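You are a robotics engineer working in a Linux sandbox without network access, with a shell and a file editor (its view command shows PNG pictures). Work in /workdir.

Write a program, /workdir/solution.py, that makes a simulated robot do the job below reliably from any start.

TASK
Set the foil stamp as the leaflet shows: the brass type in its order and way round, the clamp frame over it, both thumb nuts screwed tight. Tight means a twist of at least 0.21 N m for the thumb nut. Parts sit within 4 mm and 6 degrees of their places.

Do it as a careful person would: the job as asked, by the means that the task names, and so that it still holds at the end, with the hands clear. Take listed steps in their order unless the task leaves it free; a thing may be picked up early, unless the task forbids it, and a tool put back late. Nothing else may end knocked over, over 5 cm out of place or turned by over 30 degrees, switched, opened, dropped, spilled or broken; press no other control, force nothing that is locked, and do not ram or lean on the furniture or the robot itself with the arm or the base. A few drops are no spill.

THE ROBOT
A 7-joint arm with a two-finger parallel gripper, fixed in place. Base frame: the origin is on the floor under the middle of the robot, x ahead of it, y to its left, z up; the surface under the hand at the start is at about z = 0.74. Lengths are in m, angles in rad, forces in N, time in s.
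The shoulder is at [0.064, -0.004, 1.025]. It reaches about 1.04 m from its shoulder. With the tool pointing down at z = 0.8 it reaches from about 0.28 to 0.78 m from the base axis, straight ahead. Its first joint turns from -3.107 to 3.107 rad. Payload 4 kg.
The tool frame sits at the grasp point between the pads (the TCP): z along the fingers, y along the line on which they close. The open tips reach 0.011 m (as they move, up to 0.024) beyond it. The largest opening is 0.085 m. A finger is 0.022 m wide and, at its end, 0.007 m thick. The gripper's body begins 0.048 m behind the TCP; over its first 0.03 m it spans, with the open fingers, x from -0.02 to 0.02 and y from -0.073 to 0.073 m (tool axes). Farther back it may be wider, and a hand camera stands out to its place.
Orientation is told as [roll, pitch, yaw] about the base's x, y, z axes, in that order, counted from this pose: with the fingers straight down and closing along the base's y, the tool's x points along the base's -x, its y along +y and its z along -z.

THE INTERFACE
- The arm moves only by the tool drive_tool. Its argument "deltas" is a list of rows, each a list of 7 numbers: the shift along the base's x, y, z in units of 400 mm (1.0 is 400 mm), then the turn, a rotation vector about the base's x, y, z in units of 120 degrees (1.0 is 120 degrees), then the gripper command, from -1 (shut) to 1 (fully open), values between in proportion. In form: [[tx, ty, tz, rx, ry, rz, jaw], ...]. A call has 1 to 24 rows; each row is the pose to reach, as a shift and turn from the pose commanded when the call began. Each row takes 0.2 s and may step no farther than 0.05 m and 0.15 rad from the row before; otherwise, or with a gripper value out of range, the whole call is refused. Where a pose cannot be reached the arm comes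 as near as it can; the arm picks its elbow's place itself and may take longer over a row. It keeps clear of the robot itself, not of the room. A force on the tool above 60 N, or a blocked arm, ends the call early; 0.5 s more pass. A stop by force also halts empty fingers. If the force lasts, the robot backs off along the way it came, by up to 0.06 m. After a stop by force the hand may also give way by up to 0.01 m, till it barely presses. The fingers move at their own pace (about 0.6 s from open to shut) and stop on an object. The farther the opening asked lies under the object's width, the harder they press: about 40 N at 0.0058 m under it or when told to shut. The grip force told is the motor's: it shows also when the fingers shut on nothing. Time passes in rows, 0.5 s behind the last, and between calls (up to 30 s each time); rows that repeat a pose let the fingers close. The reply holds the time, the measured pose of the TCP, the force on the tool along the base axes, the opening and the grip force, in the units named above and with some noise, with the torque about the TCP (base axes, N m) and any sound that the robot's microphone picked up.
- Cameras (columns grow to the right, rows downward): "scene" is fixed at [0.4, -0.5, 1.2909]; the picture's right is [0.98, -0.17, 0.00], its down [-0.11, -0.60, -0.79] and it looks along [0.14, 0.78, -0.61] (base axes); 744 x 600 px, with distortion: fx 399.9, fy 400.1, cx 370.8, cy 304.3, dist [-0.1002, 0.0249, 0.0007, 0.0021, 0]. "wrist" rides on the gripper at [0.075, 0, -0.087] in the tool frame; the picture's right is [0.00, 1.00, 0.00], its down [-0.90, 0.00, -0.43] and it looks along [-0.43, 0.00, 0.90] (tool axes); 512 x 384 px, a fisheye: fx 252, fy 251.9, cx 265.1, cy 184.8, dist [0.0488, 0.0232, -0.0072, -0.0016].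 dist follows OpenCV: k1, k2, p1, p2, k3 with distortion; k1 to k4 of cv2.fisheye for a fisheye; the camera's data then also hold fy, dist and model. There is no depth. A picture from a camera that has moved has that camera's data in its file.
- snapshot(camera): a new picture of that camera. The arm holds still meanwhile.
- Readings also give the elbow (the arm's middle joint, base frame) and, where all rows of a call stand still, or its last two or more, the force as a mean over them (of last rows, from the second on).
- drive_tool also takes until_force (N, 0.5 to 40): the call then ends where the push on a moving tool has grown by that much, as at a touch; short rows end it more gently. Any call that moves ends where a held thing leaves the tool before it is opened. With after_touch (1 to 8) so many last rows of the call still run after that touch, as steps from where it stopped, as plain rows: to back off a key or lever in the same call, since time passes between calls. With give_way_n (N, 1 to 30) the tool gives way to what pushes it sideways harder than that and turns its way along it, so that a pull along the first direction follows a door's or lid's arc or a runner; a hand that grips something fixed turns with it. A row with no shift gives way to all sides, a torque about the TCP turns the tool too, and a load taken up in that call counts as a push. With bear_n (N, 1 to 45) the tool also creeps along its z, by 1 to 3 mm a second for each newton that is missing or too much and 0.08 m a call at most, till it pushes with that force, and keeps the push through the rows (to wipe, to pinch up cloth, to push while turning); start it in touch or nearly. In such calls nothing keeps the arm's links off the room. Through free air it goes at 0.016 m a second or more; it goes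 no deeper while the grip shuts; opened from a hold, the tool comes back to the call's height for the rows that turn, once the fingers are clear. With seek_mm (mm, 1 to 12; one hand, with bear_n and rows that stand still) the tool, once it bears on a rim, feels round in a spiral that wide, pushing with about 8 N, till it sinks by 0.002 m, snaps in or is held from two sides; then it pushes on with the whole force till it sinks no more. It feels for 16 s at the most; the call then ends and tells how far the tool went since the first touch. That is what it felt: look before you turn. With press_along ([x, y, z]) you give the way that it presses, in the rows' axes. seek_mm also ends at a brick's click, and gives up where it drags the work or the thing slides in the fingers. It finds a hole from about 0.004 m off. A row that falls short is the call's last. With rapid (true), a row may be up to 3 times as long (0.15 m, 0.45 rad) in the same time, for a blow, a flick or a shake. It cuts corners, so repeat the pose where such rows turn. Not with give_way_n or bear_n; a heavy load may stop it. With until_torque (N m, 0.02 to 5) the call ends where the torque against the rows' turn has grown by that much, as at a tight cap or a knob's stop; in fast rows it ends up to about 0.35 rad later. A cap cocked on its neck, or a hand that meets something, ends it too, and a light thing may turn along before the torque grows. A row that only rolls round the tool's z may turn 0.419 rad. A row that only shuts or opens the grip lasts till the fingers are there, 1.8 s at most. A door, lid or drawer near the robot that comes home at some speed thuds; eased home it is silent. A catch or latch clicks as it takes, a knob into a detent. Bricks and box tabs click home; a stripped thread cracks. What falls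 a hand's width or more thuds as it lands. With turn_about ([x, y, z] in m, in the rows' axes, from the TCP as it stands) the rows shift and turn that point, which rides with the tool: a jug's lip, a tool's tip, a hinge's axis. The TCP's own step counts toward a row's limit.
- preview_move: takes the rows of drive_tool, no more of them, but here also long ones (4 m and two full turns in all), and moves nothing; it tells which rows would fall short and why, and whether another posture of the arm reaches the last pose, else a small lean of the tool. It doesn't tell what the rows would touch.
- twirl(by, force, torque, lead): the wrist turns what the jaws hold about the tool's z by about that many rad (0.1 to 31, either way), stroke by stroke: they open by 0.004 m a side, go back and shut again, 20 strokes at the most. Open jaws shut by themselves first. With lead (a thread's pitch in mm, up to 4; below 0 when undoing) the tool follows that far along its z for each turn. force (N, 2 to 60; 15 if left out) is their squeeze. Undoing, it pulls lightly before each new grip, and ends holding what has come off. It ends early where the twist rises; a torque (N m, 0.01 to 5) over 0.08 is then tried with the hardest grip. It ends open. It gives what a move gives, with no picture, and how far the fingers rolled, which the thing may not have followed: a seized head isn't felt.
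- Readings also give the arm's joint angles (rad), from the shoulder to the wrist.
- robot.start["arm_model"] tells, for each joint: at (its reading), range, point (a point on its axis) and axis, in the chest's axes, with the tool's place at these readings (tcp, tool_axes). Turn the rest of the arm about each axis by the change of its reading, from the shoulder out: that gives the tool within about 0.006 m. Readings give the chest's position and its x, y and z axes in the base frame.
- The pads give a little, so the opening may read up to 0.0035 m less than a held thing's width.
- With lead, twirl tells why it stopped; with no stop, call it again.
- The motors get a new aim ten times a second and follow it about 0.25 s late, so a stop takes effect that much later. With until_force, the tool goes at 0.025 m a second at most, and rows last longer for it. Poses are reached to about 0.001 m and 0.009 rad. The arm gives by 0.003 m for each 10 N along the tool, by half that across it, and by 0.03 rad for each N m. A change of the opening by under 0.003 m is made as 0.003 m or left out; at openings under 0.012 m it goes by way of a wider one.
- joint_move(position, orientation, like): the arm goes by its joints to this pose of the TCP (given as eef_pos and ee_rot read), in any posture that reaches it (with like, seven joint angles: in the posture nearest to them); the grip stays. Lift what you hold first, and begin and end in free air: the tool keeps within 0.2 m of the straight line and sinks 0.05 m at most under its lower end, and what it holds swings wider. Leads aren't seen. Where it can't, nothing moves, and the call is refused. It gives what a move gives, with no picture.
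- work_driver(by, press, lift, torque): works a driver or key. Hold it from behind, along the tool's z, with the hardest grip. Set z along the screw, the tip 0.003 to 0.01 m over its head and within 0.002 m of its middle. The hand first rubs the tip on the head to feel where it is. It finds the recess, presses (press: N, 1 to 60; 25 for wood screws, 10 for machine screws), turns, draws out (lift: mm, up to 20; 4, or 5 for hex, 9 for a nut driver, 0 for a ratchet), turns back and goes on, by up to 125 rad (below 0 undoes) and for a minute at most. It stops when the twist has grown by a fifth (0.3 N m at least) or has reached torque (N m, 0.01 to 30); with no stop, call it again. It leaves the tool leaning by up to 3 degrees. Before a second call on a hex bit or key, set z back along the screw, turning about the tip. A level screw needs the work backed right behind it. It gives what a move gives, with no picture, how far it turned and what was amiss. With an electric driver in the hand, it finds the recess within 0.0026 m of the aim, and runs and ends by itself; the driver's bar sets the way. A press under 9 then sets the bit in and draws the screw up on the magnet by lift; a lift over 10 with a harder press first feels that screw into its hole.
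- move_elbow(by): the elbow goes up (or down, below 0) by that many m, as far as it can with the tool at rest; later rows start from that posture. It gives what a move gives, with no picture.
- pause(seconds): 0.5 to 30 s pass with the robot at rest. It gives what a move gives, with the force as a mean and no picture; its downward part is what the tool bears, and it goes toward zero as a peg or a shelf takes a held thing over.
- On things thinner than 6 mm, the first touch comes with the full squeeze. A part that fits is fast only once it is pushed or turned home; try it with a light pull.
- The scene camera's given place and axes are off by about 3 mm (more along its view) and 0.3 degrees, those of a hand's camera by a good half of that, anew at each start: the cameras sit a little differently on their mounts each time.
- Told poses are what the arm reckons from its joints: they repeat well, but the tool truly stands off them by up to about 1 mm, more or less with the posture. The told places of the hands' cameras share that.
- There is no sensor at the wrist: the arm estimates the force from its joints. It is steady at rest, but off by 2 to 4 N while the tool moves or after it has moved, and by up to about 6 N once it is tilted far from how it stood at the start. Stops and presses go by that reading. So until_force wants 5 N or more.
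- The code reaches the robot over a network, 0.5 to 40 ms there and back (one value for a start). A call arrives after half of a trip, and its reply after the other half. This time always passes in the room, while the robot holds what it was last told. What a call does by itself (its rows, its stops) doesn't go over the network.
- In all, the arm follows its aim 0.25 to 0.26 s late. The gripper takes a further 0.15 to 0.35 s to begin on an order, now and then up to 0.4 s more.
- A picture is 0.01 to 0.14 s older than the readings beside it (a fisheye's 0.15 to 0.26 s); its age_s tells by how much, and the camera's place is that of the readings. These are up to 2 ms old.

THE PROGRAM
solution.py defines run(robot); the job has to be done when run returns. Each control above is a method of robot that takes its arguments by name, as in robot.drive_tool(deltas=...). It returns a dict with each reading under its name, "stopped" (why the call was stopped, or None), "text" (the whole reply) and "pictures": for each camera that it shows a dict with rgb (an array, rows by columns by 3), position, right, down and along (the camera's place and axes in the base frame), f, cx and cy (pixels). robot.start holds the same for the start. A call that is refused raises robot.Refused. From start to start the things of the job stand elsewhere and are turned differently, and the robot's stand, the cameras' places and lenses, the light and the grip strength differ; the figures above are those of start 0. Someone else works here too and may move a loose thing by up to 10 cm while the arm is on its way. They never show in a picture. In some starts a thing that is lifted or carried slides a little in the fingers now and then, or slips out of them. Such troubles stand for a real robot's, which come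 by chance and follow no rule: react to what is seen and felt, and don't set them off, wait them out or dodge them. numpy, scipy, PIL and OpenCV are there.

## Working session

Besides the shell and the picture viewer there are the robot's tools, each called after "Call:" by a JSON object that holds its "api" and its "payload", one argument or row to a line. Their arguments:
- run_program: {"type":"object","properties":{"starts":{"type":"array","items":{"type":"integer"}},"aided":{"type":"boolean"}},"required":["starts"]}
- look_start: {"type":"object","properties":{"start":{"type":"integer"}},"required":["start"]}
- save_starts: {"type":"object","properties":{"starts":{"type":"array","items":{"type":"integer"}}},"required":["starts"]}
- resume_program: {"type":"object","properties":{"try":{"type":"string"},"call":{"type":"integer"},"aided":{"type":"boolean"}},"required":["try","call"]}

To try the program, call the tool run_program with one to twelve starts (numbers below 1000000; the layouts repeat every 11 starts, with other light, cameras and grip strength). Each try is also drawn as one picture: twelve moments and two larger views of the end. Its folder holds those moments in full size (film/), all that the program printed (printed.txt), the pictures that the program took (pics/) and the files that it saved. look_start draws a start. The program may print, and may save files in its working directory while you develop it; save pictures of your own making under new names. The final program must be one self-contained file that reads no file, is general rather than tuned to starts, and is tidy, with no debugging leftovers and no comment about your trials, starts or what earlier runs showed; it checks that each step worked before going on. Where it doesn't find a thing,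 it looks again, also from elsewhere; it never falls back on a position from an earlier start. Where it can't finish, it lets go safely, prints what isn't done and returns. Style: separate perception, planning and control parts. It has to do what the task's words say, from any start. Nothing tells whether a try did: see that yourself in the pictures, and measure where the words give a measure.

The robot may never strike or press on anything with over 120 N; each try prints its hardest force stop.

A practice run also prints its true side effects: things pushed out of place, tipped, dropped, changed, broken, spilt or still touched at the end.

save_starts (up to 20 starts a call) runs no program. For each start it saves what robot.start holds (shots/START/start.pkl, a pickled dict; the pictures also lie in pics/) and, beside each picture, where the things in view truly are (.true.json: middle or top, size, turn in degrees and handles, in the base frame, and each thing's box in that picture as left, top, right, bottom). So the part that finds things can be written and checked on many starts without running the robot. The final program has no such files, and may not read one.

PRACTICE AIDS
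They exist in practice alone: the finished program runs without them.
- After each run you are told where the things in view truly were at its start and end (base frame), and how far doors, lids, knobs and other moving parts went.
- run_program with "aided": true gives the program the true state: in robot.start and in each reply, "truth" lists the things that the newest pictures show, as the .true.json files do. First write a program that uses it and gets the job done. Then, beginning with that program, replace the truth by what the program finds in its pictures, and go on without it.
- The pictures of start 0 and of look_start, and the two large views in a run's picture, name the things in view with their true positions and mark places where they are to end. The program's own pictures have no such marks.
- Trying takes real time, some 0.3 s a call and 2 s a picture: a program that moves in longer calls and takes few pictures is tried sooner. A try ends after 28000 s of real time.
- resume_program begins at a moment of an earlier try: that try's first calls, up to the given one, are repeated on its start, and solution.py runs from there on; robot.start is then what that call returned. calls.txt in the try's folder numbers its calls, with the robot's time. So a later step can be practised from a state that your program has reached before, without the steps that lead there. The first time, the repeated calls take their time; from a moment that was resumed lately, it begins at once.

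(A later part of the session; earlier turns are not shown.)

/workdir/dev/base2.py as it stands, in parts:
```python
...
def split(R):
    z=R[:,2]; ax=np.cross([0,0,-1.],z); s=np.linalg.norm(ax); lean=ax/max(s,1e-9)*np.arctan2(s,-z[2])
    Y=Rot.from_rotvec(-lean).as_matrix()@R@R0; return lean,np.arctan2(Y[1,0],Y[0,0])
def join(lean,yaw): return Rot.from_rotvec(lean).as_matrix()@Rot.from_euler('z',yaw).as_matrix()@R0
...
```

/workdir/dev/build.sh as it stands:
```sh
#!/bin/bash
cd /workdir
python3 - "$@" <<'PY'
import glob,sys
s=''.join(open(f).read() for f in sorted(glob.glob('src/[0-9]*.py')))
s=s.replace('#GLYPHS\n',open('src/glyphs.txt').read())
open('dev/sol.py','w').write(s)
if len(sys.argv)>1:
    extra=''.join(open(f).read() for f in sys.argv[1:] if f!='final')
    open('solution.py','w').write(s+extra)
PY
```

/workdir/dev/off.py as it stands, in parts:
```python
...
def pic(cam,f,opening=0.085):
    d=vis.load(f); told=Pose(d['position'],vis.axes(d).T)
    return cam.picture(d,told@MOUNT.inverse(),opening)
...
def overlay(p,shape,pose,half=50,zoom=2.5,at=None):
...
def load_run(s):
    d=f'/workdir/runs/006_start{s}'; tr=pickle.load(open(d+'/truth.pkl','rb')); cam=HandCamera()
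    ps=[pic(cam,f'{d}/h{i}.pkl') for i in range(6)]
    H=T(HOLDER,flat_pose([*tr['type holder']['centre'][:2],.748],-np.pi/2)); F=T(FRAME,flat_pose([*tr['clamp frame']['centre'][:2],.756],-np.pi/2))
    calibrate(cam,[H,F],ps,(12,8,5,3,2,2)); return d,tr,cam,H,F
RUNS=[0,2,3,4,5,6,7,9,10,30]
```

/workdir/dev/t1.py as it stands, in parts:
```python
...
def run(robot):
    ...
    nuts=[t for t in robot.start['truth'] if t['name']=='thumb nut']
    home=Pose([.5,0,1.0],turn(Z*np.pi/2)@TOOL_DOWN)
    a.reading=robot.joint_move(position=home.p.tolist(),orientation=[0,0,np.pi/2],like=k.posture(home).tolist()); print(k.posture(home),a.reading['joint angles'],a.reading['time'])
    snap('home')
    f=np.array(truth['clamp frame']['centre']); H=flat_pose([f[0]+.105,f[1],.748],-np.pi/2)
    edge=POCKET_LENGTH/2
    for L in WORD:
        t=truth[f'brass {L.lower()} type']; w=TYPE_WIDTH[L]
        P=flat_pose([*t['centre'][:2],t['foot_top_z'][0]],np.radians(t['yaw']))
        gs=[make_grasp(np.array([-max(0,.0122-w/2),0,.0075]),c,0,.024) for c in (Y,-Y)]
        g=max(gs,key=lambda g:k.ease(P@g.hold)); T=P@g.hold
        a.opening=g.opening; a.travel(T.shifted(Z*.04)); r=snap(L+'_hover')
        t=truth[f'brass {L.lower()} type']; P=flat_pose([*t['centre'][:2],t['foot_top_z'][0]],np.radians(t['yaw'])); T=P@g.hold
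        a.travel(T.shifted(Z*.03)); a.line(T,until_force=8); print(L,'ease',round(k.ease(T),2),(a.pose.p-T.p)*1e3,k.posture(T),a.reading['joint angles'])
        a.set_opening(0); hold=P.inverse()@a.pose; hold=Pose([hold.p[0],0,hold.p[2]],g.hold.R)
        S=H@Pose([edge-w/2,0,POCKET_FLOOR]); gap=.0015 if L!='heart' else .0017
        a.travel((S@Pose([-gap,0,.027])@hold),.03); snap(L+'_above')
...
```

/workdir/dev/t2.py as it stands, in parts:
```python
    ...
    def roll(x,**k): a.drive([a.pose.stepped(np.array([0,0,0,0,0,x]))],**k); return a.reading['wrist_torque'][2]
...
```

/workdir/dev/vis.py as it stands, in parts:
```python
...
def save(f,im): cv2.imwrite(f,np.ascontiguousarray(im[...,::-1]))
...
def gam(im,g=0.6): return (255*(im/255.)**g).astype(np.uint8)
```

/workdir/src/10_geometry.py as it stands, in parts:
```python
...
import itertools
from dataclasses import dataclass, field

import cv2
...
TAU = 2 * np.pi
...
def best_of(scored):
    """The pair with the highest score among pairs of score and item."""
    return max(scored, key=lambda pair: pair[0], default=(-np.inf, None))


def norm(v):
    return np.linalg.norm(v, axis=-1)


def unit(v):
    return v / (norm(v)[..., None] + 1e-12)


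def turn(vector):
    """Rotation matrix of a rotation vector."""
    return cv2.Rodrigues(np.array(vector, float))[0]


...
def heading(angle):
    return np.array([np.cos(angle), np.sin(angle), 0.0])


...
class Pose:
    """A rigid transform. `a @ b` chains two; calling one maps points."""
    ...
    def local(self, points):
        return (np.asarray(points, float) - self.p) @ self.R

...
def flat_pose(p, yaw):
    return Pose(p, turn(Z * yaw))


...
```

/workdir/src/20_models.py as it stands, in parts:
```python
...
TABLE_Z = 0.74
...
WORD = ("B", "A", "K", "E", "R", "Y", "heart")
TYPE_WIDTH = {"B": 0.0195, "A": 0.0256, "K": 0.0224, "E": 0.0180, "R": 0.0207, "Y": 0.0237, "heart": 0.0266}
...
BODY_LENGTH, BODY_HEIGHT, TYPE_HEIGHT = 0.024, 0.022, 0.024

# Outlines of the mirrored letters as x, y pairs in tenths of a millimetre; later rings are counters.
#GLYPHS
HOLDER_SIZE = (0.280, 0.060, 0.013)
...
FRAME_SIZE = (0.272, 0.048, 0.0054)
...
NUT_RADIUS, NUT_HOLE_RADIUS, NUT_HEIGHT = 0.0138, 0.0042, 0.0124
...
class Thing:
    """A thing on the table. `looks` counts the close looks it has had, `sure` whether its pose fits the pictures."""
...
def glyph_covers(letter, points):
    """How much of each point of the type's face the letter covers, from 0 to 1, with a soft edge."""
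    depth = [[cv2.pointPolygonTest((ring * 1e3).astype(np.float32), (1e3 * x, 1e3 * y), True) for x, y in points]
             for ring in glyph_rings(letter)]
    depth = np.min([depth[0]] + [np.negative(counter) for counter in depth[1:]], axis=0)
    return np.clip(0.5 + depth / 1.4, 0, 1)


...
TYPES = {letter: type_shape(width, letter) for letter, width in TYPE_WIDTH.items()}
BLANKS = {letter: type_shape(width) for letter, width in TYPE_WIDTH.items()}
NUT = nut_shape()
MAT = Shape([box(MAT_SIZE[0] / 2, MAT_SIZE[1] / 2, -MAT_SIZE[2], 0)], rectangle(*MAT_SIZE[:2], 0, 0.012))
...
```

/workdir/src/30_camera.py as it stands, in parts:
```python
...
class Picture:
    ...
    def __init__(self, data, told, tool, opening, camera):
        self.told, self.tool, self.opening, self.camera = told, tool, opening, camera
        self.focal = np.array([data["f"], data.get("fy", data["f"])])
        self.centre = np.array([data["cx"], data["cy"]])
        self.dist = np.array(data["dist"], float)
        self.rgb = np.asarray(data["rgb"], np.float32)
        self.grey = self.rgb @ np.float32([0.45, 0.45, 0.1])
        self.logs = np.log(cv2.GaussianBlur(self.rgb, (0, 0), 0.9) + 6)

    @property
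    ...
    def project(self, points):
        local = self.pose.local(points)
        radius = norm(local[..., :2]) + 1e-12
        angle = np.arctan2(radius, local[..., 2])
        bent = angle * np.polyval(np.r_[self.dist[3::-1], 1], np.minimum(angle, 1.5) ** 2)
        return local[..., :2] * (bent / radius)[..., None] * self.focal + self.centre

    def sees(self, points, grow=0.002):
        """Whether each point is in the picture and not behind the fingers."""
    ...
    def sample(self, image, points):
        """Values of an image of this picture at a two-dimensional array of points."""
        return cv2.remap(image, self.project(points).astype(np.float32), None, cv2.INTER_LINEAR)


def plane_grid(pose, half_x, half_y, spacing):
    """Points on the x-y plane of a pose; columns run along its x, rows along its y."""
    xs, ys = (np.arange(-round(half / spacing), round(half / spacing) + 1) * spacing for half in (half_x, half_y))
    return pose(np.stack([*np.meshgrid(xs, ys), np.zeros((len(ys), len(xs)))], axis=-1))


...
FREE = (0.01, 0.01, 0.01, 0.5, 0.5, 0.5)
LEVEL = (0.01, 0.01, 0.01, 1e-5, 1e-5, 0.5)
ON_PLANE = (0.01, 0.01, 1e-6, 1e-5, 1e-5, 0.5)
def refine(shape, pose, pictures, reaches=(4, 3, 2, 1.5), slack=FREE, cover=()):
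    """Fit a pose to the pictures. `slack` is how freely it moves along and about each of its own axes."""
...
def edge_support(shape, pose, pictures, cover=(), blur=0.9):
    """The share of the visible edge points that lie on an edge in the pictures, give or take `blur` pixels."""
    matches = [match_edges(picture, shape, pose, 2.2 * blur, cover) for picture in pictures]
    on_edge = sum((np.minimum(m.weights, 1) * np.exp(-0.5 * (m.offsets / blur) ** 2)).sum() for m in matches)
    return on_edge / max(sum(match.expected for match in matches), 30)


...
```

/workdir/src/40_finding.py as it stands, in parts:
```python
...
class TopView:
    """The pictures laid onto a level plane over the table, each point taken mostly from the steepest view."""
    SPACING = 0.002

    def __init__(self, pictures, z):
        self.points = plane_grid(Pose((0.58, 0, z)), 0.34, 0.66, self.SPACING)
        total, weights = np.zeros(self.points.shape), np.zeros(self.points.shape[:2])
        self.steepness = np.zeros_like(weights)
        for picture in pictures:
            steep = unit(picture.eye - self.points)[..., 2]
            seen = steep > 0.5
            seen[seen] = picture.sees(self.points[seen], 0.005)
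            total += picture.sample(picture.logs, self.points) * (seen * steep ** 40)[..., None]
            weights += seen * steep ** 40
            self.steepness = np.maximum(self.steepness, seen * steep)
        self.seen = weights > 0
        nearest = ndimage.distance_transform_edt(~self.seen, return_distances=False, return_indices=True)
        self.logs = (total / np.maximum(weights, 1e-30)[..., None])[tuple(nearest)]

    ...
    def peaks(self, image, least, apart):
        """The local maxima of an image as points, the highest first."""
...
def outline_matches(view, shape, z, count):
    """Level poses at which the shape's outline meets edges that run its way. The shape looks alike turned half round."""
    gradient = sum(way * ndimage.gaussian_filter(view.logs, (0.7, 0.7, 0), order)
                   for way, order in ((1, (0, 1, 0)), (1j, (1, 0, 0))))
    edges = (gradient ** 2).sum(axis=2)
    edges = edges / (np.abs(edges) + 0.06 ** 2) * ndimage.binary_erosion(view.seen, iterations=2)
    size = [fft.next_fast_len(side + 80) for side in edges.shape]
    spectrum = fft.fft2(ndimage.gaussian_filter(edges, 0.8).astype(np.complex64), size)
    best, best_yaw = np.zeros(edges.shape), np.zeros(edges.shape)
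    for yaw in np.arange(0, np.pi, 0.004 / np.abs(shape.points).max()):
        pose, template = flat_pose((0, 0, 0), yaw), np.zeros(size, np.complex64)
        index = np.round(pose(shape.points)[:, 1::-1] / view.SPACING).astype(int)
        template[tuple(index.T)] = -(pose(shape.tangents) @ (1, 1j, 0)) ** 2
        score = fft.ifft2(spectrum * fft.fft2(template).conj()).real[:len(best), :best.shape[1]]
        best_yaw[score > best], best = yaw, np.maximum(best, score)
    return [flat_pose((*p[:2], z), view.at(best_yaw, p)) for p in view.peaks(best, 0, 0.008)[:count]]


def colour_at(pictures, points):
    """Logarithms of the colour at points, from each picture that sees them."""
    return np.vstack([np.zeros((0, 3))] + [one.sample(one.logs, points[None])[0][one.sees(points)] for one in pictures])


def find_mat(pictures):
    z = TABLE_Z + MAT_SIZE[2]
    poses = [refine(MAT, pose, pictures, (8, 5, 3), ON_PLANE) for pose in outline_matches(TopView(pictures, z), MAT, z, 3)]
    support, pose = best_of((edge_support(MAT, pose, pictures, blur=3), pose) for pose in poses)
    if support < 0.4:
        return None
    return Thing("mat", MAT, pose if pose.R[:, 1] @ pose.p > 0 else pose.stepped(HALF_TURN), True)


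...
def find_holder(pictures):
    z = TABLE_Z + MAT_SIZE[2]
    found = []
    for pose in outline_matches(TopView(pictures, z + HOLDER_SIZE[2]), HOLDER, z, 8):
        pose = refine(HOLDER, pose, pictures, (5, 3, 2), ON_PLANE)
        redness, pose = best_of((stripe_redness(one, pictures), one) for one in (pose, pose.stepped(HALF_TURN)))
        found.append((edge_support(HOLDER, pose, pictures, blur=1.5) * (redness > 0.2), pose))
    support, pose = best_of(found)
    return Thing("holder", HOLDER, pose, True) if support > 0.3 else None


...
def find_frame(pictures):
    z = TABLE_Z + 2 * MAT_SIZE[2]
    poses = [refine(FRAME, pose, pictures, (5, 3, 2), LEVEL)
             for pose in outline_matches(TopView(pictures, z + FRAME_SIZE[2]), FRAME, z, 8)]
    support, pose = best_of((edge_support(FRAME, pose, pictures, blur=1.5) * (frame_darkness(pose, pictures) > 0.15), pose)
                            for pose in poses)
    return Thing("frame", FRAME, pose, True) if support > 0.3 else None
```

```bash
cd /workdir && python3 - <<'EOF'
f='/workdir/src/40_finding.py'; s=open(f).read()
s=s.replace('''    SPACING = 0.002

    def __init__(self, pictures, z):
        self.points = plane_grid(Pose((0.58, 0, z)), 0.34, 0.66, self.SPACING)
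''','''
    def __init__(self, pictures, z, spacing=0.002):
        self.points, self.spacing = plane_grid(Pose((0.58, 0, z)), 0.34, 0.66, spacing), spacing
''')
s=s.replace('''            total += picture.sample(picture.logs, self.points) * (seen * steep ** 40)[..., None]
            weights += seen * steep ** 40
''','''            weight = steep[seen] ** 40
            total[seen] += picture.sample(picture.logs, self.points, seen) * weight[:, None]
            weights[seen] += weight
''')
s=s.replace('self.SPACING','self.spacing').replace('view.SPACING','view.spacing')
s=s.replace("np.arange(0, np.pi, 0.004 / np.abs(shape.points).max())","np.arange(0, np.pi, 2 * view.spacing / np.abs(shape.points).max())")
s=s.replace("size = [fft.next_fast_len(side + 80) for side in edges.shape]","size = [fft.next_fast_len(side + 20) for side in edges.shape]")
s=s.replace("""    poses = [refine(MAT, pose, pictures, (8, 5, 3), ON_PLANE) for pose in outline_matches(TopView(pictures, z), MAT, z, 3)]
""","""    poses = [refine(MAT, pose, pictures, (10, 6, 3), ON_PLANE)
             for pose in outline_matches(TopView(pictures, z, 0.005), MAT, z, 3)]
""")
s=s.replace("TopView(pictures, z + HOLDER_SIZE[2])","TopView(pictures, z + HOLDER_SIZE[2], 0.003)").replace("TopView(pictures, z + FRAME_SIZE[2])","TopView(pictures, z + FRAME_SIZE[2], 0.003)")
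s=s.replace("redness > 0.2","redness > 0.12")
s=s.replace("""[one.sample(one.logs, points[None])[0][one.sees(points)] for one in pictures])""","""[one.sample(one.logs, points[None])[0, one.sees(points)] for one in pictures])""")
s=s.replace("picture.sample(picture.logs, self.points, seen)","picture.sample(picture.logs, self.points)[seen]")
s+='''# ---- The small parts ---------------------------------------------------------------------------------

def brassiness(logs):
    """How much yellower than most of the image each pixel is."""
    yellow = logs[..., 1] - logs[..., 2]
    return yellow - np.median(yellow)


def brass_spots(view):
    """Where patches of brass of about a type's size lie."""
    brass = (brassiness(view.logs) > 0.42) * view.seen * 1.0
    near, wide = (ndimage.gaussian_filter(brass, radius / view.spacing) for radius in (0.007, 0.03))
    return view.peaks(near * (wide < 0.42), 0.5, 0.022)


def hole_contrast(logs, spacing):
    """How much darker each spot of a top view is than a grey ring round it, all the way round."""
    grey = ndimage.gaussian_filter(logs.mean(axis=2), 0.0012 / spacing)
    ring = np.array([np.roll(grey, np.round(heading(TAU * i / 10)[:2] * 0.008 / spacing).astype(int), (0, 1))
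                     for i in range(10)])
    return (ring.min(axis=0) - grey - 0.5 * np.ptp(ring, axis=0)) * (ndimage.uniform_filter(
        brassiness(logs), round(0.012 / spacing)) < 0.35)


def nut_spots(pictures, z):
    """Where dark holes show in any one picture."""
    contrast = 0
    for picture in pictures:
        view = TopView([picture], z)
        contrast = np.maximum(contrast, hole_contrast(view.logs, view.spacing) * (view.steepness > 0.7))
    return view.peaks(contrast, 0.12, 0.022)


def best_views(pictures, point, count=3):
    """The pictures that show the surroundings of a point best."""
    ring = point + np.array([heading(TAU * i / 8) * 0.013 for i in range(8)])
    clear = [picture for picture in pictures if picture.sees(ring, 0).all() and unit(picture.eye - point)[2] > 0.55]
    return sorted(clear, key=lambda picture: norm(picture.eye - point) / unit(picture.eye - point)[2])[:count]


@cache
def letter_template(letter):
    face = plane_grid(Pose(), TYPE_WIDTH[letter] / 2 - 0.001, BODY_LENGTH / 2, 0.001)
    return glyph_covers(letter, face.reshape(-1, 3)[:, :2]).reshape(face.shape[:2]).astype(np.float32)


def read_letter(pictures, spot, letters):
    """The letter that faces upward near a spot: how well it matches, which it is, and the type's pose."""
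    def matches():
        for lift, yaw in itertools.product((0, 0.008, 0.016), np.radians(np.arange(0, 360, 10))):
            plane = flat_pose((*spot[:2], TABLE_Z + lift + TYPE_HEIGHT), yaw)
            grid = plane_grid(plane, 0.027, 0.027, 0.001)
            images = [picture.sample(picture.grey, grid) for picture in pictures]
            for letter in letters:
                template = letter_template(letter)
                score = sum(cv2.matchTemplate(image, template, cv2.TM_CCOEFF_NORMED) for image in images) / len(images)
                _, peak, _, (column, row) = cv2.minMaxLoc(score)
                yield peak, (letter, grid[row + len(template) // 2, column + template.shape[1] // 2], yaw)

    score, (letter, face, yaw) = best_of(matches())
    return score, letter, flat_pose(face - Z * TYPE_HEIGHT, yaw)


def letter_match(letter, pose, pictures):
    """The correlation between a letter and what the pictures show on the face of a type at this pose."""
    template = letter_template(letter)
    grid = plane_grid(pose @ Pose(Z * TYPE_HEIGHT), template.shape[1] // 2 * 0.001, len(template) // 2 * 0.001, 0.001)
    scores = []
    for picture in pictures:
        seen = picture.sees(grid.reshape(-1, 3), 0)
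        if seen.mean() > 0.6 and unit(pose.local(picture.eye))[2] > 0.3:
            scores.append(np.corrcoef(picture.sample(picture.grey, grid).ravel()[seen], template.ravel()[seen])[0, 1])
    return float(np.mean(scores)) if scores else 0.0


def resting(shape, rotation, spot, z):
    """The pose in which a shape with this rotation lies on a level surface with its middle over a spot."""
    return Pose(np.r_[spot[:2] - (rotation @ shape.centre)[:2], z - (shape.hull @ rotation[2]).min()], rotation)


def silhouette_overlap(shape, pose, picture, brass):
    """Intersection over union of a shape's silhouette and a mask of the picture."""
    drawn = np.zeros(brass.shape, np.uint8)
    for one in shape.boxes:
        corners = picture.project(pose(list(itertools.product(*one.T))))
        cv2.fillConvexPoly(drawn, cv2.convexHull(np.round(8 * corners).astype(np.int32)), 1, shift=3)
    return np.count_nonzero(drawn & brass) / max(np.count_nonzero(drawn | brass), 1)


def fit_blank(pictures, spot, letters, surface):
    """Fit a type whose letter does not show, by its silhouette. Gives the quality and the thing."""
    masks = []
    for picture in pictures:
        labels, _ = ndimage.label(brassiness(picture.logs) > 0.42)
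        near = picture.sample(labels.astype(np.float32), plane_grid(Pose(spot), 0.006, 0.006, 0.002)).astype(int)
        masks.append((labels == max(np.bincount(near.ravel(), near.ravel() > 0).argmax(), 1)).astype(np.uint8))

    def overlap(shape, pose):
        return np.mean([silhouette_overlap(shape, pose, *pair) for pair in zip(pictures, masks)])

    widths = sorted(letters, key=TYPE_WIDTH.get)
    middling = BLANKS[widths[len(widths) // 2]]
    rests = [turn(Z * yaw) @ turn(lie) for yaw in np.radians(np.arange(0, 360, 12)) for lie in LIES]
    rests.sort(key=lambda rest: -overlap(middling, resting(middling, rest, spot, surface)))
    fits = []
    for rest, letter in itertools.product(rests[:6], {widths[0], widths[len(widths) // 2], widths[-1]}):
        shape = BLANKS[letter]
        pose = refine(shape, resting(shape, rest, spot, surface), pictures, (6, 4, 3, 2, 2))
        fits.append((overlap(shape, pose) * edge_support(shape, pose, pictures), Thing("brass", shape, pose)))
    return best_of(fits)


def fit_nut(pictures, spot):
    """Fit a nut, level or leaning, round the dark hole near a spot. Gives the quality and the thing."""
    def holes():
        for z in TABLE_Z + NUT_HEIGHT + np.arange(0, 0.024, 0.004):
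            grid = plane_grid(Pose((*spot[:2], z)), 0.022, 0.022, 0.001)
            contrast = sum(hole_contrast(picture.sample(picture.logs, grid), 0.001) for picture in pictures)[8:-8, 8:-8]
            yield contrast.max(), grid[8:-8, 8:-8].reshape(-1, 3)[contrast.argmax()]

    _, hole = best_of(holes())
    fits = []
    for lean, way in [(0, 0)] + list(itertools.product((0.35, 0.7), np.arange(8) * TAU / 8)):
        pose = Pose(hole, turn(heading(way) * lean)) @ Pose(-Z * NUT_HEIGHT)
        pose = refine(NUT, pose, pictures, (4, 3, 2, 2), FREE if lean else LEVEL)
        fits.append((edge_support(NUT, pose, pictures) - 0.05 * bool(lean), Thing("nut", NUT, pose)))
    return best_of(fits)


'''
open(f,'w').write(s)
f='/workdir/src/10_geometry.py'; s=open(f).read()
s=s.replace('from dataclasses import dataclass, field','from dataclasses import dataclass\nfrom functools import cache')
open(f,'w').write(s)
f='/workdir/src/20_models.py'; s=open(f).read()
s=s.replace('''# Outlines of the mirrored''','''# The ways a type can rest: on its foot, on a side, on flange and shoulder, on its face.
LIES = (Z * 0, Y * np.pi / 2, X * np.radians(104), X * np.pi)

# Outlines of the mirrored''')
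open(f,'w').write(s)
EOF
dev/build.sh; cat > dev/f2.py <<'EOF'
from off import *
from multiprocessing import Pool
def f(s):
    d,tr,cam,H,F=load_run(s)
    ps=[pic(cam,f'{d}/{n}.pkl') for n in ('sc0','sc1','sa1','sa2','sa3')]; o=f'{s} '
    def near(p):
        k=min((k for k in tr if k.startswith(('brass','nut'))),key=lambda k:norm(p[:2]-tr[k]['centre'][:2])); return k,norm(p[:2]-tr[k]['centre'][:2])*1e3
    t=time.time(); v=TopView(ps,.76); b=brass_spots(v); t1=time.time(); n=nut_spots(ps,.756); t2=time.time()
    o+=f'{t1-t:.1f}s {t2-t1:.1f}s '
    for p in b:
        k,e=near(p); vs=best_views(ps,p,2)
        if e>20: o+=f'[FALSE {p[:2]}] '; continue
        sc,L,po=read_letter(vs,p,WORD); po=refine(TYPES[L],po,vs,(3,2,2)); 
        o+=f"{k.split()[1]}:{e:.0f}mm {L} {sc:.2f}/{letter_match(L,po,vs):.2f}{'' if L.lower()==k.split()[1] else ' WRONG'} | "
    o+=f'{time.time()-t2:.1f}s\n    nuts: '
    for p in n:
        k,e=near(p); vs=best_views(ps,p,2); q,th=fit_nut(vs,p) if vs else (0,None)
        o+=(f'{k}:{e:.0f}mm' if e<20 else f'[FALSE {p[:2]}]')+f' q{q:.2f} '+(f'tilt {np.degrees(th.pose.tilt):.0f} z{th.pose.p[2]:.3f}' if th else '')+' | '
    return o
with Pool(2) as p: print('\n'.join(p.map(f,RUNS)))
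EOF
OMP_NUM_THREADS=1 ./py dev/f2.py
```

```text
0 1.0s 1.1s heart:9mm heart 0.94/0.94 | r:10mm E 0.43/0.42 WRONG | k:9mm K 0.75/0.76 | a:11mm Y 0.58/0.57 WRONG | y:10mm Y 0.82/0.85 | 0.6s
    nuts: [FALSE [0.54 0.22]] q0.40 tilt 34 z0.750 | nut0:1mm q0.73 tilt 0 z0.749 | [FALSE [ 0.54 -0.02]] q0.43 tilt 0 z0.748 | nut1:3mm q0.84 tilt 0 z0.738 | 
2 0.9s 1.0s heart:11mm heart 0.94/0.95 | r:13mm R 0.83/0.86 | b:9mm B 0.90/0.94 | 0.3s
    nuts: nut1:2mm q0.83 tilt 0 z0.740 | [FALSE [0.54 0.22]] q0.35 tilt 31 z0.750 | nut0:3mm q0.86 tilt 0 z0.743 | [FALSE [ 0.54 -0.02]] q0.39 tilt 0 z0.748 | brass y type:16mm q0.50 tilt 54 z0.753 | brass k type:17mm q0.58 tilt 0 z0.760 | brass r type:14mm q0.67 tilt 31 z0.738 | 
3 0.9s 1.2s a:12mm Y 0.60/0.62 WRONG | heart:13mm heart 0.95/0.94 | y:12mm heart 0.45/0.49 WRONG | r:13mm R 0.89/0.91 | 0.5s
    nuts: nut0:1mm q0.82 tilt 0 z0.749 | [FALSE [0.54 0.22]] q0.40 tilt 30 z0.750 | [FALSE [ 0.54 -0.02]] q0.43 tilt 22 z0.751 | nut1:6mm q0.63 tilt 48 z0.748 | brass a type:15mm q0.46 tilt 28 z0.752 | 
4 0.9s 0.9s a:12mm A 0.58/0.55 | heart:11mm heart 0.92/0.93 | b:14mm B 0.90/0.90 | 0.4s
    nuts: nut0:2mm q0.77 tilt 0 z0.747 | nut1:2mm q0.81 tilt 0 z0.739 | [FALSE [ 0.54 -0.07]] q0.36 tilt 27 z0.750 | [FALSE [0.54 0.17]] q0.34 tilt 25 z0.748 | brass r type:9mm q0.53 tilt 41 z0.737 | 
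5 0.8s 0.9s [FALSE [0.41 0.56]] [FALSE [0.52 0.56]] [FALSE [0.51 0.52]] b:8mm heart 0.50/0.52 WRONG | [FALSE [0.43 0.53]] a:12mm A 0.88/0.89 | k:11mm K 0.86/0.88 | 0.3s
    nuts: nut1:1mm q0.89 tilt 0 z0.744 | [FALSE [ 0.54 -0.22]] q0.45 tilt 0 z0.748 | nut0:2mm q0.86 tilt 0 z0.737 | [FALSE [0.54 0.02]] q0.44 tilt 0 z0.746 | [FALSE [ 0.74 -0.06]] q0.59 tilt 0 z0.757 | 
6 0.9s 1.1s [FALSE [0.73 0.23]] k:11mm K 0.79/0.75 | r:8mm R 0.90/0.92 | y:9mm Y 0.81/0.79 | 0.3s
    nuts: nut1:1mm q0.80 tilt 0 z0.749 | [FALSE [ 0.59 -0.07]] q0.45 tilt 0 z0.750 | [FALSE [0.59 0.17]] q0.46 tilt 25 z0.748 | nut0:1mm q0.80 tilt 0 z0.732 | 
7 0.8s 1.0s a:11mm Y 0.62/0.61 WRONG | heart:15mm heart 0.94/0.94 | k:15mm K 0.67/0.65 | 0.4s
    nuts: nut1:1mm q0.85 tilt 0 z0.748 | [FALSE [ 0.54 -0.02]] q0.35 tilt 0 z0.749 | [FALSE [0.54 0.22]] q0.29 tilt 34 z0.751 | nut0:1mm q0.89 tilt 0 z0.748 | brass a type:17mm q0.47 tilt 31 z0.749 | 
9 0.9s 1.0s heart:9mm heart 0.87/0.88 | e:3mm heart 0.38/0.37 WRONG | a:12mm A 0.74/0.79 | r:12mm R 0.88/0.92 | b:12mm B 0.91/0.92 | 0.6s
    nuts: nut1:1mm q0.78 tilt 0 z0.747 | [FALSE [ 0.59 -0.07]] q0.35 tilt 0 z0.748 | nut0:4mm q0.89 tilt 0 z0.739 | [FALSE [0.59 0.17]] q0.31 tilt 30 z0.748 | 
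10 0.8s 1.1s k:10mm K 0.79/0.84 | b:11mm B 0.91/0.91 | heart:12mm heart 0.91/0.94 | y:14mm Y 0.81/0.88 | a:13mm A 0.79/0.85 | 0.6s
    nuts: nut1:1mm q0.73 tilt 0 z0.740 | nut0:2mm q0.89 tilt 0 z0.748 | [FALSE [ 0.59 -0.12]] q0.32 tilt 0 z0.747 | [FALSE [0.59 0.12]] q0.30 tilt 0 z0.744 | brass k type:19mm q0.60 tilt 46 z0.764 | 
30 0.8s 1.1s k:14mm K 0.89/0.91 | a:11mm A 0.90/0.92 | heart:13mm heart 0.94/0.95 | 0.3s
    nuts: nut0:2mm q0.76 tilt 0 z0.732 | [FALSE [0.54 0.12]] q0.30 tilt 0 z0.742 | [FALSE [ 0.54 -0.12]] q0.33 tilt 18 z0.748 | nut1:1mm q0.86 tilt 0 z0.742 | brass k type:19mm q0.54 tilt 0 z0.741 | brass r type:15mm q0.45 tilt 49 z0.748 | 
```

```bash
cd /workdir && cat > dev/f3.py <<'EOF'
from off import *
rows=[]
for s in (2,4,7,30,5):
    d,tr,cam,H,F=load_run(s)
    ps=[pic(cam,f'{d}/{n}.pkl') for n in ('sc0','sc1','sa1','sa2','sa3')]
    v=TopView(ps,.76,.001); b=brassiness(v.logs); r1=[];r2=[]
    print(s,np.median(v.logs[...,1]-v.logs[...,2]),np.percentile(b,[1,25,75]))
    for k in list(tr):
        if not k.startswith(('brass','nut')): continue
        i,j=np.round((np.array(tr[k]['centre'])-v.points[0,0])[1::-1]/.001).astype(int)
        r1.append(cv2.resize(vis.gam(np.clip(np.exp(v.logs[i-35:i+35,j-35:j+35])-6,0,255),.7),(130,130)))
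        r2.append(cv2.resize(cv2.applyColorMap(np.clip((b[i-35:i+35,j-35:j+35]+.2)/1.0*255,0,255).astype(np.uint8),cv2.COLORMAP_JET)[...,::-1],(130,130)))
    rows+=r1+r2
vis.save('/tmp/a1.png',vis.grid(rows[:72],9))
EOF
./py dev/f3.py
```

```text
2 -0.04599354049704285 [-0.13 -0.02  0.  ]
4 0.021073341369628906 [-0.12 -0.01  0.  ]
7 -0.014625072479248047 [-0.12 -0.01  0.  ]
30 0.043202320867052 [-0.12 -0.01  0.  ]
5 0.007225513458251953 [-0.12 -0.01  0.01]
```

View /tmp/a1.png

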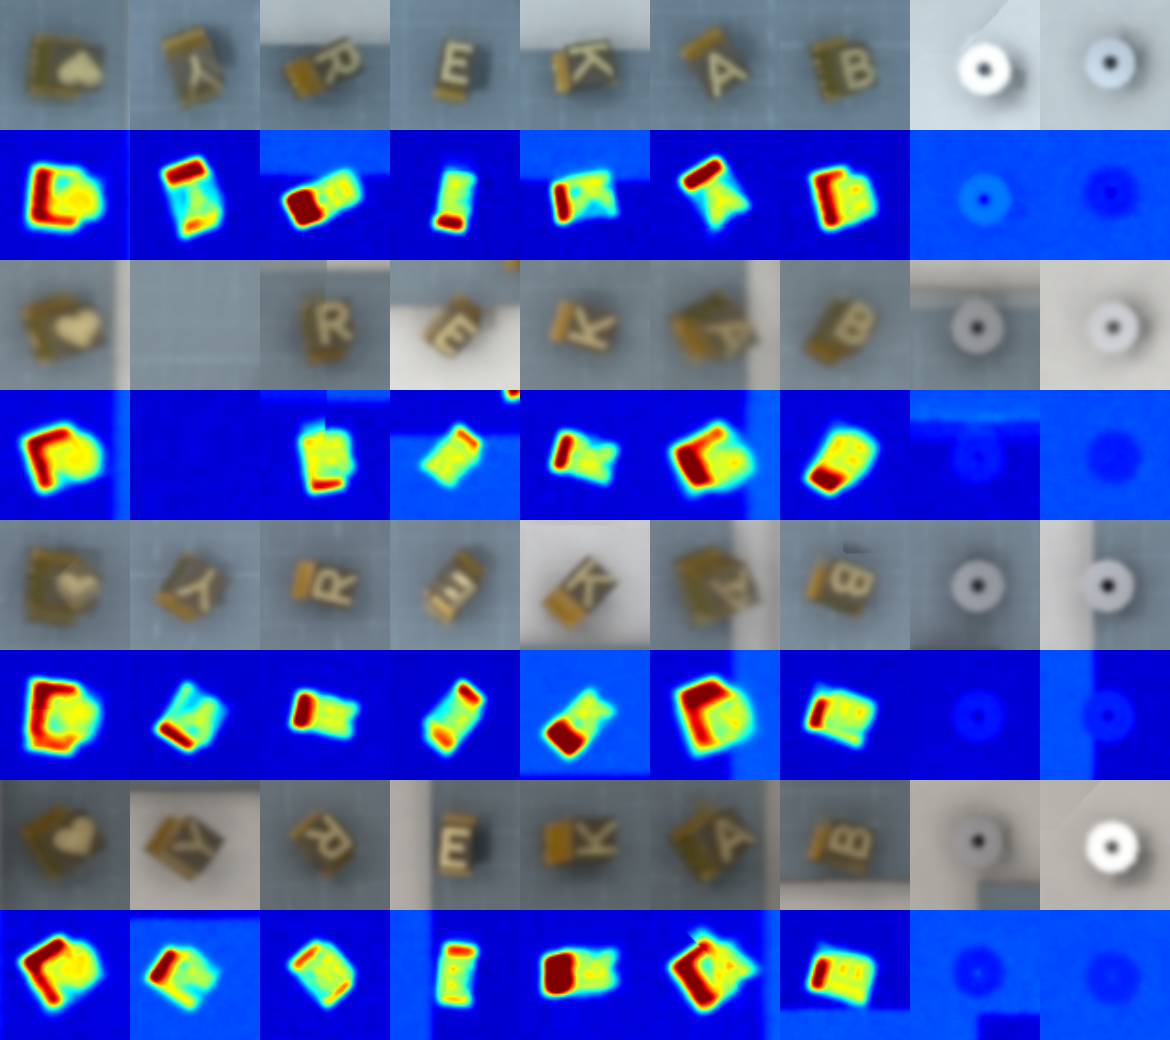

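```bash
cd /workdir && python3 - <<'EOF'
f='/workdir/src/30_camera.py'; s=open(f).read()
s=s.replace('''        self.logs = np.log(cv2.GaussianBlur(self.rgb, (0, 0), 0.9) + 6)
''','''        # Logarithms of the colours, balanced so that the brightest quarter of the picture is grey.
        self.logs = np.log(cv2.GaussianBlur(self.rgb, (0, 0), 0.9) + 6)
        bright = np.median(self.logs[self.grey >= np.percentile(self.grey, 75)], axis=0)
        self.logs -= bright - bright.mean()
''')
open(f,'w').write(s)
f='/workdir/src/40_finding.py'; s=open(f).read()
a=s.index('def brassiness'); b=s.index('def best_views')
s=s[:a]+'''def is_brass(logs):
    return logs[..., 1] - logs[..., 2] > 0.17


def brass_spots(view):
    """The middles of patches of brass that are about as large as a type."""
    brass = is_brass(view.logs) & view.seen
    labels, _ = ndimage.label(brass)
    brass &= (np.bincount(labels.ravel()) * view.spacing ** 2 < 0.005)[labels]
    return view.peaks(ndimage.gaussian_filter(brass * 1.0, 0.008 / view.spacing), 0.55, 0.022)


def hole_contrast(logs, spacing):
    """How much darker each spot of a top view is than an even, grey ring round it."""
    grey = ndimage.gaussian_filter(logs.mean(axis=2), 0.0012 / spacing)
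    ring = np.array([np.roll(grey, np.round(heading(TAU * i / 10)[:2] * 0.008 / spacing).astype(int), (0, 1))
                     for i in range(10)])
    colourless = ndimage.uniform_filter(is_brass(logs) * 1.0, round(0.014 / spacing)) < 0.3
    return (ring.min(axis=0) - grey - 0.5 * np.ptp(ring, axis=0)) * colourless


def nut_spots(views):
    """Where a dark hole shows in any one of the top views."""
    contrast = np.max([hole_contrast(view.logs, view.spacing) * (view.steepness > 0.7) for view in views], axis=0)
    return views[0].peaks(contrast, 0.1, 0.022)


'''+s[b:]
s=s.replace("ndimage.label(brassiness(picture.logs) > 0.42)","ndimage.label(is_brass(picture.logs))")
open(f,'w').write(s)
EOF
dev/build.sh; sed -i 's/n=nut_spots(ps,.756)/n=nut_spots([TopView([p],.756) for p in ps])/' dev/f2.py;  sed -i "s/k,e=near(p); vs=best_views(ps,p,2); q,th/k,e=near(p); vs=best_views(ps,p,2)\n        if box_distance(F.pose.local(p)[None],FRAME.boxes)[0]<.005: continue\n        q,th/" dev/f2.py; OMP_NUM_THREADS=1 ./py dev/f2.py
```

```text
0 0.9s 1.2s a:1mm Y 0.59/0.56 WRONG | y:2mm Y 0.81/0.85 | heart:2mm heart 0.94/0.94 | k:4mm K 0.74/0.76 | r:4mm heart 0.44/0.44 WRONG | b:3mm B 0.81/0.82 | e:3mm E 0.81/0.84 | 0.8s
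    nuts: nut0:1mm q0.73 tilt 0 z0.749 | nut1:3mm q0.84 tilt 0 z0.738 | 
2 0.9s 1.1s heart:2mm heart 0.94/0.95 | b:3mm B 0.90/0.94 | r:5mm R 0.83/0.86 | k:4mm K 0.90/0.93 | a:4mm A 0.81/0.91 | y:5mm Y 0.89/0.92 | e:5mm E 0.80/0.90 | 0.9s
    nuts: nut1:2mm q0.83 tilt 0 z0.740 | nut0:3mm q0.86 tilt 0 z0.743 | 
3 0.9s 1.1s a:4mm Y 0.60/0.60 WRONG | y:5mm heart 0.50/0.50 WRONG | heart:4mm heart 0.92/0.94 | k:4mm K 0.86/0.88 | b:3mm B 0.92/0.94 | r:5mm R 0.89/0.91 | e:3mm E 0.72/0.74 | 0.8s
    nuts: nut0:1mm q0.82 tilt 0 z0.749 | nut1:6mm q0.63 tilt 48 z0.748 | 
4 0.9s 1.1s a:4mm A 0.58/0.55 | heart:3mm heart 0.92/0.93 | r:2mm R 0.88/0.89 | b:3mm B 0.85/0.88 | k:3mm K 0.85/0.86 | e:2mm E 0.72/0.77 | [FALSE [0.59 0.37]] 0.8s
    nuts: nut0:2mm q0.77 tilt 0 z0.747 | nut1:2mm q0.81 tilt 0 z0.739 | 
5 0.8s 1.1s a:1mm A 0.86/0.89 | b:6mm heart 0.49/0.52 WRONG | k:2mm K 0.86/0.88 | heart:1mm heart 0.93/0.94 | e:4mm E 0.76/0.82 | y:3mm Y 0.64/0.61 | r:3mm R 0.93/0.94 | 0.8s
    nuts: nut1:1mm q0.89 tilt 0 z0.744 | nut0:2mm q0.86 tilt 0 z0.737 | 
6 0.9s 1.1s k:2mm K 0.78/0.75 | a:4mm A 0.91/0.91 | y:1mm Y 0.80/0.80 | [FALSE [0.74 0.23]] r:2mm R 0.89/0.91 | b:1mm B 0.95/0.95 | e:3mm E 0.92/0.92 | 0.5s
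    nuts: nut1:1mm q0.80 tilt 0 z0.749 | nut0:1mm q0.80 tilt 0 z0.732 | 
7 0.9s 1.1s heart:4mm heart 0.94/0.94 | a:1mm Y 0.62/0.61 WRONG | b:4mm B 0.76/0.69 | k:9mm K 0.66/0.65 | y:6mm Y 0.93/0.95 | r:4mm R 0.84/0.90 | e:1mm E 0.91/0.94 | 0.8s
    nuts: nut1:1mm q0.85 tilt 0 z0.748 | nut0:1mm q0.89 tilt 0 z0.748 | 
9 0.8s 1.1s heart:5mm heart 0.87/0.88 | k:1mm K 0.86/0.91 | a:4mm A 0.75/0.79 | e:2mm heart 0.38/0.37 WRONG | r:4mm R 0.88/0.92 | b:6mm B 0.92/0.92 | y:9mm Y 0.68/0.59 | 0.8s
    nuts: nut1:1mm q0.78 tilt 0 z0.747 | nut0:4mm q0.89 tilt 0 z0.739 | 
10 0.9s 1.1s heart:4mm heart 0.92/0.93 | a:5mm A 0.84/0.85 | k:5mm K 0.81/0.84 | y:5mm Y 0.81/0.88 | b:4mm B 0.89/0.91 | r:2mm R 0.92/0.95 | e:3mm E 0.87/0.92 | 0.9s
    nuts: nut1:1mm q0.73 tilt 0 z0.740 | nut0:2mm q0.89 tilt 0 z0.748 | 
30 0.9s 1.1s a:4mm A 0.84/0.89 | heart:6mm heart 0.93/0.95 | y:8mm heart 0.57/0.52 WRONG | k:8mm K 0.90/0.91 | b:2mm B 0.59/0.61 | r:2mm R 0.87/0.91 | e:3mm E 0.87/0.92 | 0.8s
    nuts: nut0:2mm q0.76 tilt 0 z0.732 | nut1:1mm q0.86 tilt 0 z0.742 | 
```

```bash
cd /workdir && cat > dev/f4.py <<'EOF'
from off import *
from multiprocessing import Pool
def f(s):
    d,tr,cam,H,F=load_run(s); o=f'{s} '; ims=[]
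    for k,t in tr.items():
        if not k.startswith(('brass','nut')): continue
        nm=k.split()[1] if ' ' in k else k
        vs=[pic(cam,f) for f in sorted(glob.glob(f'{d}/t_{nm}[0-9].pkl'))][:3]; p=np.array(t['centre'])+[.003,-.002,0]; p[2]=.76
        vs=best_views(vs,p)
        if not vs: o+=f'{nm} noview | '; continue
        if k.startswith('nut'):
            q,th=fit_nut(vs,p); po=th.pose; sh=NUT; o+=f'{nm} q{q:.2f} '
        else:
            sc,L,po=read_letter(vs,p,WORD); sh=TYPES[L]; po=refine(sh,po,vs,(4,3,2,2)); lm=letter_match(L,po,vs)
            o+=f"{nm}{'' if L.lower()==nm else ' WRONG'} {sc:.2f}/{lm:.2f}/{edge_support(sh,po,vs):.2f} "
            if lm<.75:
                t0=time.time(); q,th=fit_blank(vs,p,WORD,t['foot_top_z'][0]); po=th.pose; sh=th.shape; o+=f'blank q{q:.2f} w{sh.boxes[0,1,0]*2e3:.1f} {time.time()-t0:.1f}s '
        e=(po(sh.centre)-t['centre'])*1e3; o+=f"e[{e[0]:.1f} {e[1]:.1f} {e[2]:.1f}] t{np.degrees(po.tilt):.0f}"+(f"/{t['tilt']}" if t['tilt'] else '')+' | '
        if t['tilt'] or abs(e).max()>2.5 or abs(np.degrees(po.tilt)-t['tilt'])>4: ims+=[overlay(v,sh,po,40,2.5) for v in vs]
    return o,ims
with Pool(2) as p: r=p.map(f,RUNS)
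print('\n'.join(a for a,b in r)); vis.save('/tmp/a1.png',vis.grid(sum((b for a,b in r),[])[:35],7))
EOF
OMP_NUM_THREADS=1 ./py dev/f4.py
```

```text
0 heart 0.97/0.98/0.71 e[-0.6 -0.9 -1.5] t1 | y 0.92/0.96/0.79 e[-0.3 -0.4 -3.1] t1 | r 0.65/0.85/0.68 e[-0.1 -0.8 -2.3] t11/18 | e 0.88/0.93/0.84 e[-0.7 -0.6 -2.5] t1 | k 0.91/0.97/0.79 e[-1.1 0.2 -2.3] t1 | a 0.93/0.97/0.76 e[-0.4 -0.7 -1.5] t2 | b 0.69/0.82/0.81 e[-0.2 -0.9 -3.1] t0 | nut0 q0.72 e[0.0 0.4 1.4] t0 | nut1 q0.72 e[0.3 0.6 1.6] t0 | 
2 heart 0.93/0.97/0.90 e[-1.1 0.2 -2.4] t0 | y 0.88/0.94/0.80 e[-0.1 -0.2 -0.7] t1 | r 0.80/0.97/0.87 e[-1.7 1.0 -4.1] t1 | e 0.89/0.95/0.85 e[-0.3 0.1 -1.2] t1 | k 0.92/0.98/0.89 e[-0.5 0.5 -2.0] t1 | a 0.95/0.97/0.85 e[-0.4 0.2 -1.3] t1 | b 0.88/0.96/0.90 e[0.1 0.5 -2.7] t1 | nut0 q0.80 e[0.3 0.0 1.1] t0 | nut1 q0.84 e[-0.7 -0.4 0.6] t0 | 
3 heart 0.94/0.97/0.73 e[-1.4 -0.2 -2.6] t2 | y 0.87/0.91/0.74 e[-1.0 0.2 1.0] t2 | r 0.91/0.97/0.78 e[-0.9 1.2 -0.6] t1 | e 0.79/0.82/0.85 e[-1.1 -0.2 -1.4] t1 | k 0.91/0.97/0.76 e[-1.1 1.7 -1.7] t1 | a 0.87/0.94/0.72 e[-1.9 0.1 -2.9] t2 | b 0.80/0.89/0.78 e[-1.8 -0.6 -3.5] t3 | nut0 q0.67 e[-0.7 1.3 0.5] t0 | nut1 q0.59 e[-1.0 1.4 0.3] t48/47 | 
4 heart 0.90/0.97/0.76 e[-2.3 1.9 -5.1] t2 | y 0.54/0.54/0.57 blank q0.12 w18.0 0.5s e[4.1 -0.1 -3.6] t77 | r 0.96/0.97/0.81 e[-0.3 1.7 -1.4] t0 | e 0.60/0.81/0.69 e[0.3 1.1 -2.2] t13/17 | k 0.89/0.97/0.77 e[1.0 0.9 1.2] t1 | a 0.95/0.97/0.75 e[0.4 1.6 0.3] t2 | b 0.85/0.93/0.78 e[-2.1 1.0 -2.6] t2 | nut0 q0.75 e[0.1 1.4 0.6] t0 | nut1 q0.67 e[0.6 1.2 1.0] t0 | 
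5 heart 0.96/0.98/0.83 e[-0.2 -0.1 -1.8] t1 | y 0.86/0.95/0.89 e[-0.6 0.3 -2.4] t1 | r 0.89/0.97/0.90 e[-0.5 0.3 -2.2] t1 | e 0.77/0.86/0.90 e[-0.3 -0.6 -2.1] t1 | k 0.90/0.97/0.87 e[0.6 -0.2 -0.2] t0 | a 0.91/0.96/0.84 e[-0.3 0.4 -1.8] t1 | b WRONG 0.34/0.34/0.29 blank q0.57 w18.0 0.7s e[1.3 -0.9 2.7] t91/90 | nut0 q0.78 e[-0.4 0.0 -0.0] t0 | nut1 q0.82 e[-0.3 0.3 -0.9] t0 | 
6 heart 0.97/0.99/0.79 e[-0.4 -0.5 -2.8] t2 | y 0.84/0.90/0.77 e[0.3 -0.4 2.4] t1 | r 0.89/0.96/0.87 e[-0.9 1.1 -1.8] t1 | e 0.80/0.74/0.72 blank q0.38 w18.0 0.5s e[2.7 -0.4 -7.9] t177 | k 0.88/0.95/0.77 e[-0.5 0.5 -2.7] t0 | a 0.91/0.96/0.80 e[0.3 -0.1 0.8] t2 | b 0.82/0.93/0.80 e[0.7 0.6 0.7] t0 | nut0 q0.74 e[0.0 0.0 1.9] t0 | nut1 q0.77 e[0.4 0.1 1.7] t0 | 
7 heart 0.94/0.96/0.83 e[-0.5 -0.3 -3.1] t1 | y 0.86/0.95/0.88 e[0.0 -0.6 -2.6] t1 | r 0.90/0.97/0.80 e[-0.1 0.7 -1.8] t1 | e 0.87/0.93/0.84 e[-0.1 -0.1 -2.4] t1 | k 0.85/0.94/0.89 e[-0.0 0.0 -2.1] t0 | a 0.86/0.98/0.88 e[-0.7 0.0 -3.6] t1 | b 0.93/0.95/0.90 e[-0.4 0.1 -2.3] t0 | nut0 q0.83 e[0.1 0.5 0.2] t0 | nut1 q0.81 e[-0.7 0.7 -1.5] t0 | 
9 heart 0.87/0.95/0.76 e[-1.2 -0.5 -5.9] t0 | y 0.80/0.81/0.88 e[1.0 0.7 -0.4] t1 | r 0.84/0.96/0.77 e[-0.9 -0.4 -2.8] t1 | e WRONG 0.36/0.36/0.19 blank q0.69 w18.0 0.8s e[0.9 -0.9 -0.4] t90/90 | k 0.82/0.98/0.86 e[-0.8 0.1 -3.5] t1 | a 0.75/0.95/0.80 e[-1.0 -0.6 -4.9] t1 | b 0.73/0.92/0.85 e[-0.7 -0.9 -4.3] t0 | nut0 q0.77 e[0.5 -0.7 -0.1] t0 | nut1 q0.82 e[-0.3 0.3 -0.9] t0 | 
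10 heart 0.96/0.98/0.76 e[0.3 0.9 -0.4] t1 | y 0.86/0.95/0.79 e[-0.1 0.2 -2.6] t1 | r 0.89/0.95/0.80 e[0.2 0.5 0.5] t1 | e 0.85/0.92/0.87 e[-0.3 0.3 -1.6] t0 | k 0.83/0.98/0.84 e[-1.7 1.2 -3.5] t1 | a 0.95/0.97/0.84 e[-0.3 0.7 -1.6] t1 | b 0.89/0.94/0.73 e[0.2 0.5 -0.4] t0 | nut0 q0.76 e[-0.7 0.9 -0.8] t0 | nut1 q0.68 e[0.1 0.8 0.8] t0 | 
30 heart 0.93/0.98/0.75 e[-0.8 -1.6 -3.0] t1 | y 0.64/0.89/0.83 e[-0.4 -2.0 -5.1] t0 | r 0.89/0.95/0.79 e[-1.5 -0.8 -3.7] t2 | e 0.86/0.93/0.80 e[-0.1 -1.1 -2.1] t0 | k 0.82/0.97/0.80 e[-0.8 -0.8 -4.3] t1 | a 0.84/0.96/0.71 e[-1.2 -0.8 -4.2] t0 | b 0.81/0.91/0.77 e[-0.0 -1.4 -3.3] t1 | nut0 q0.76 e[-0.6 -0.2 -0.9] t0 | nut1 q0.72 e[-0.7 -0.7 -1.8] t0 | 
```

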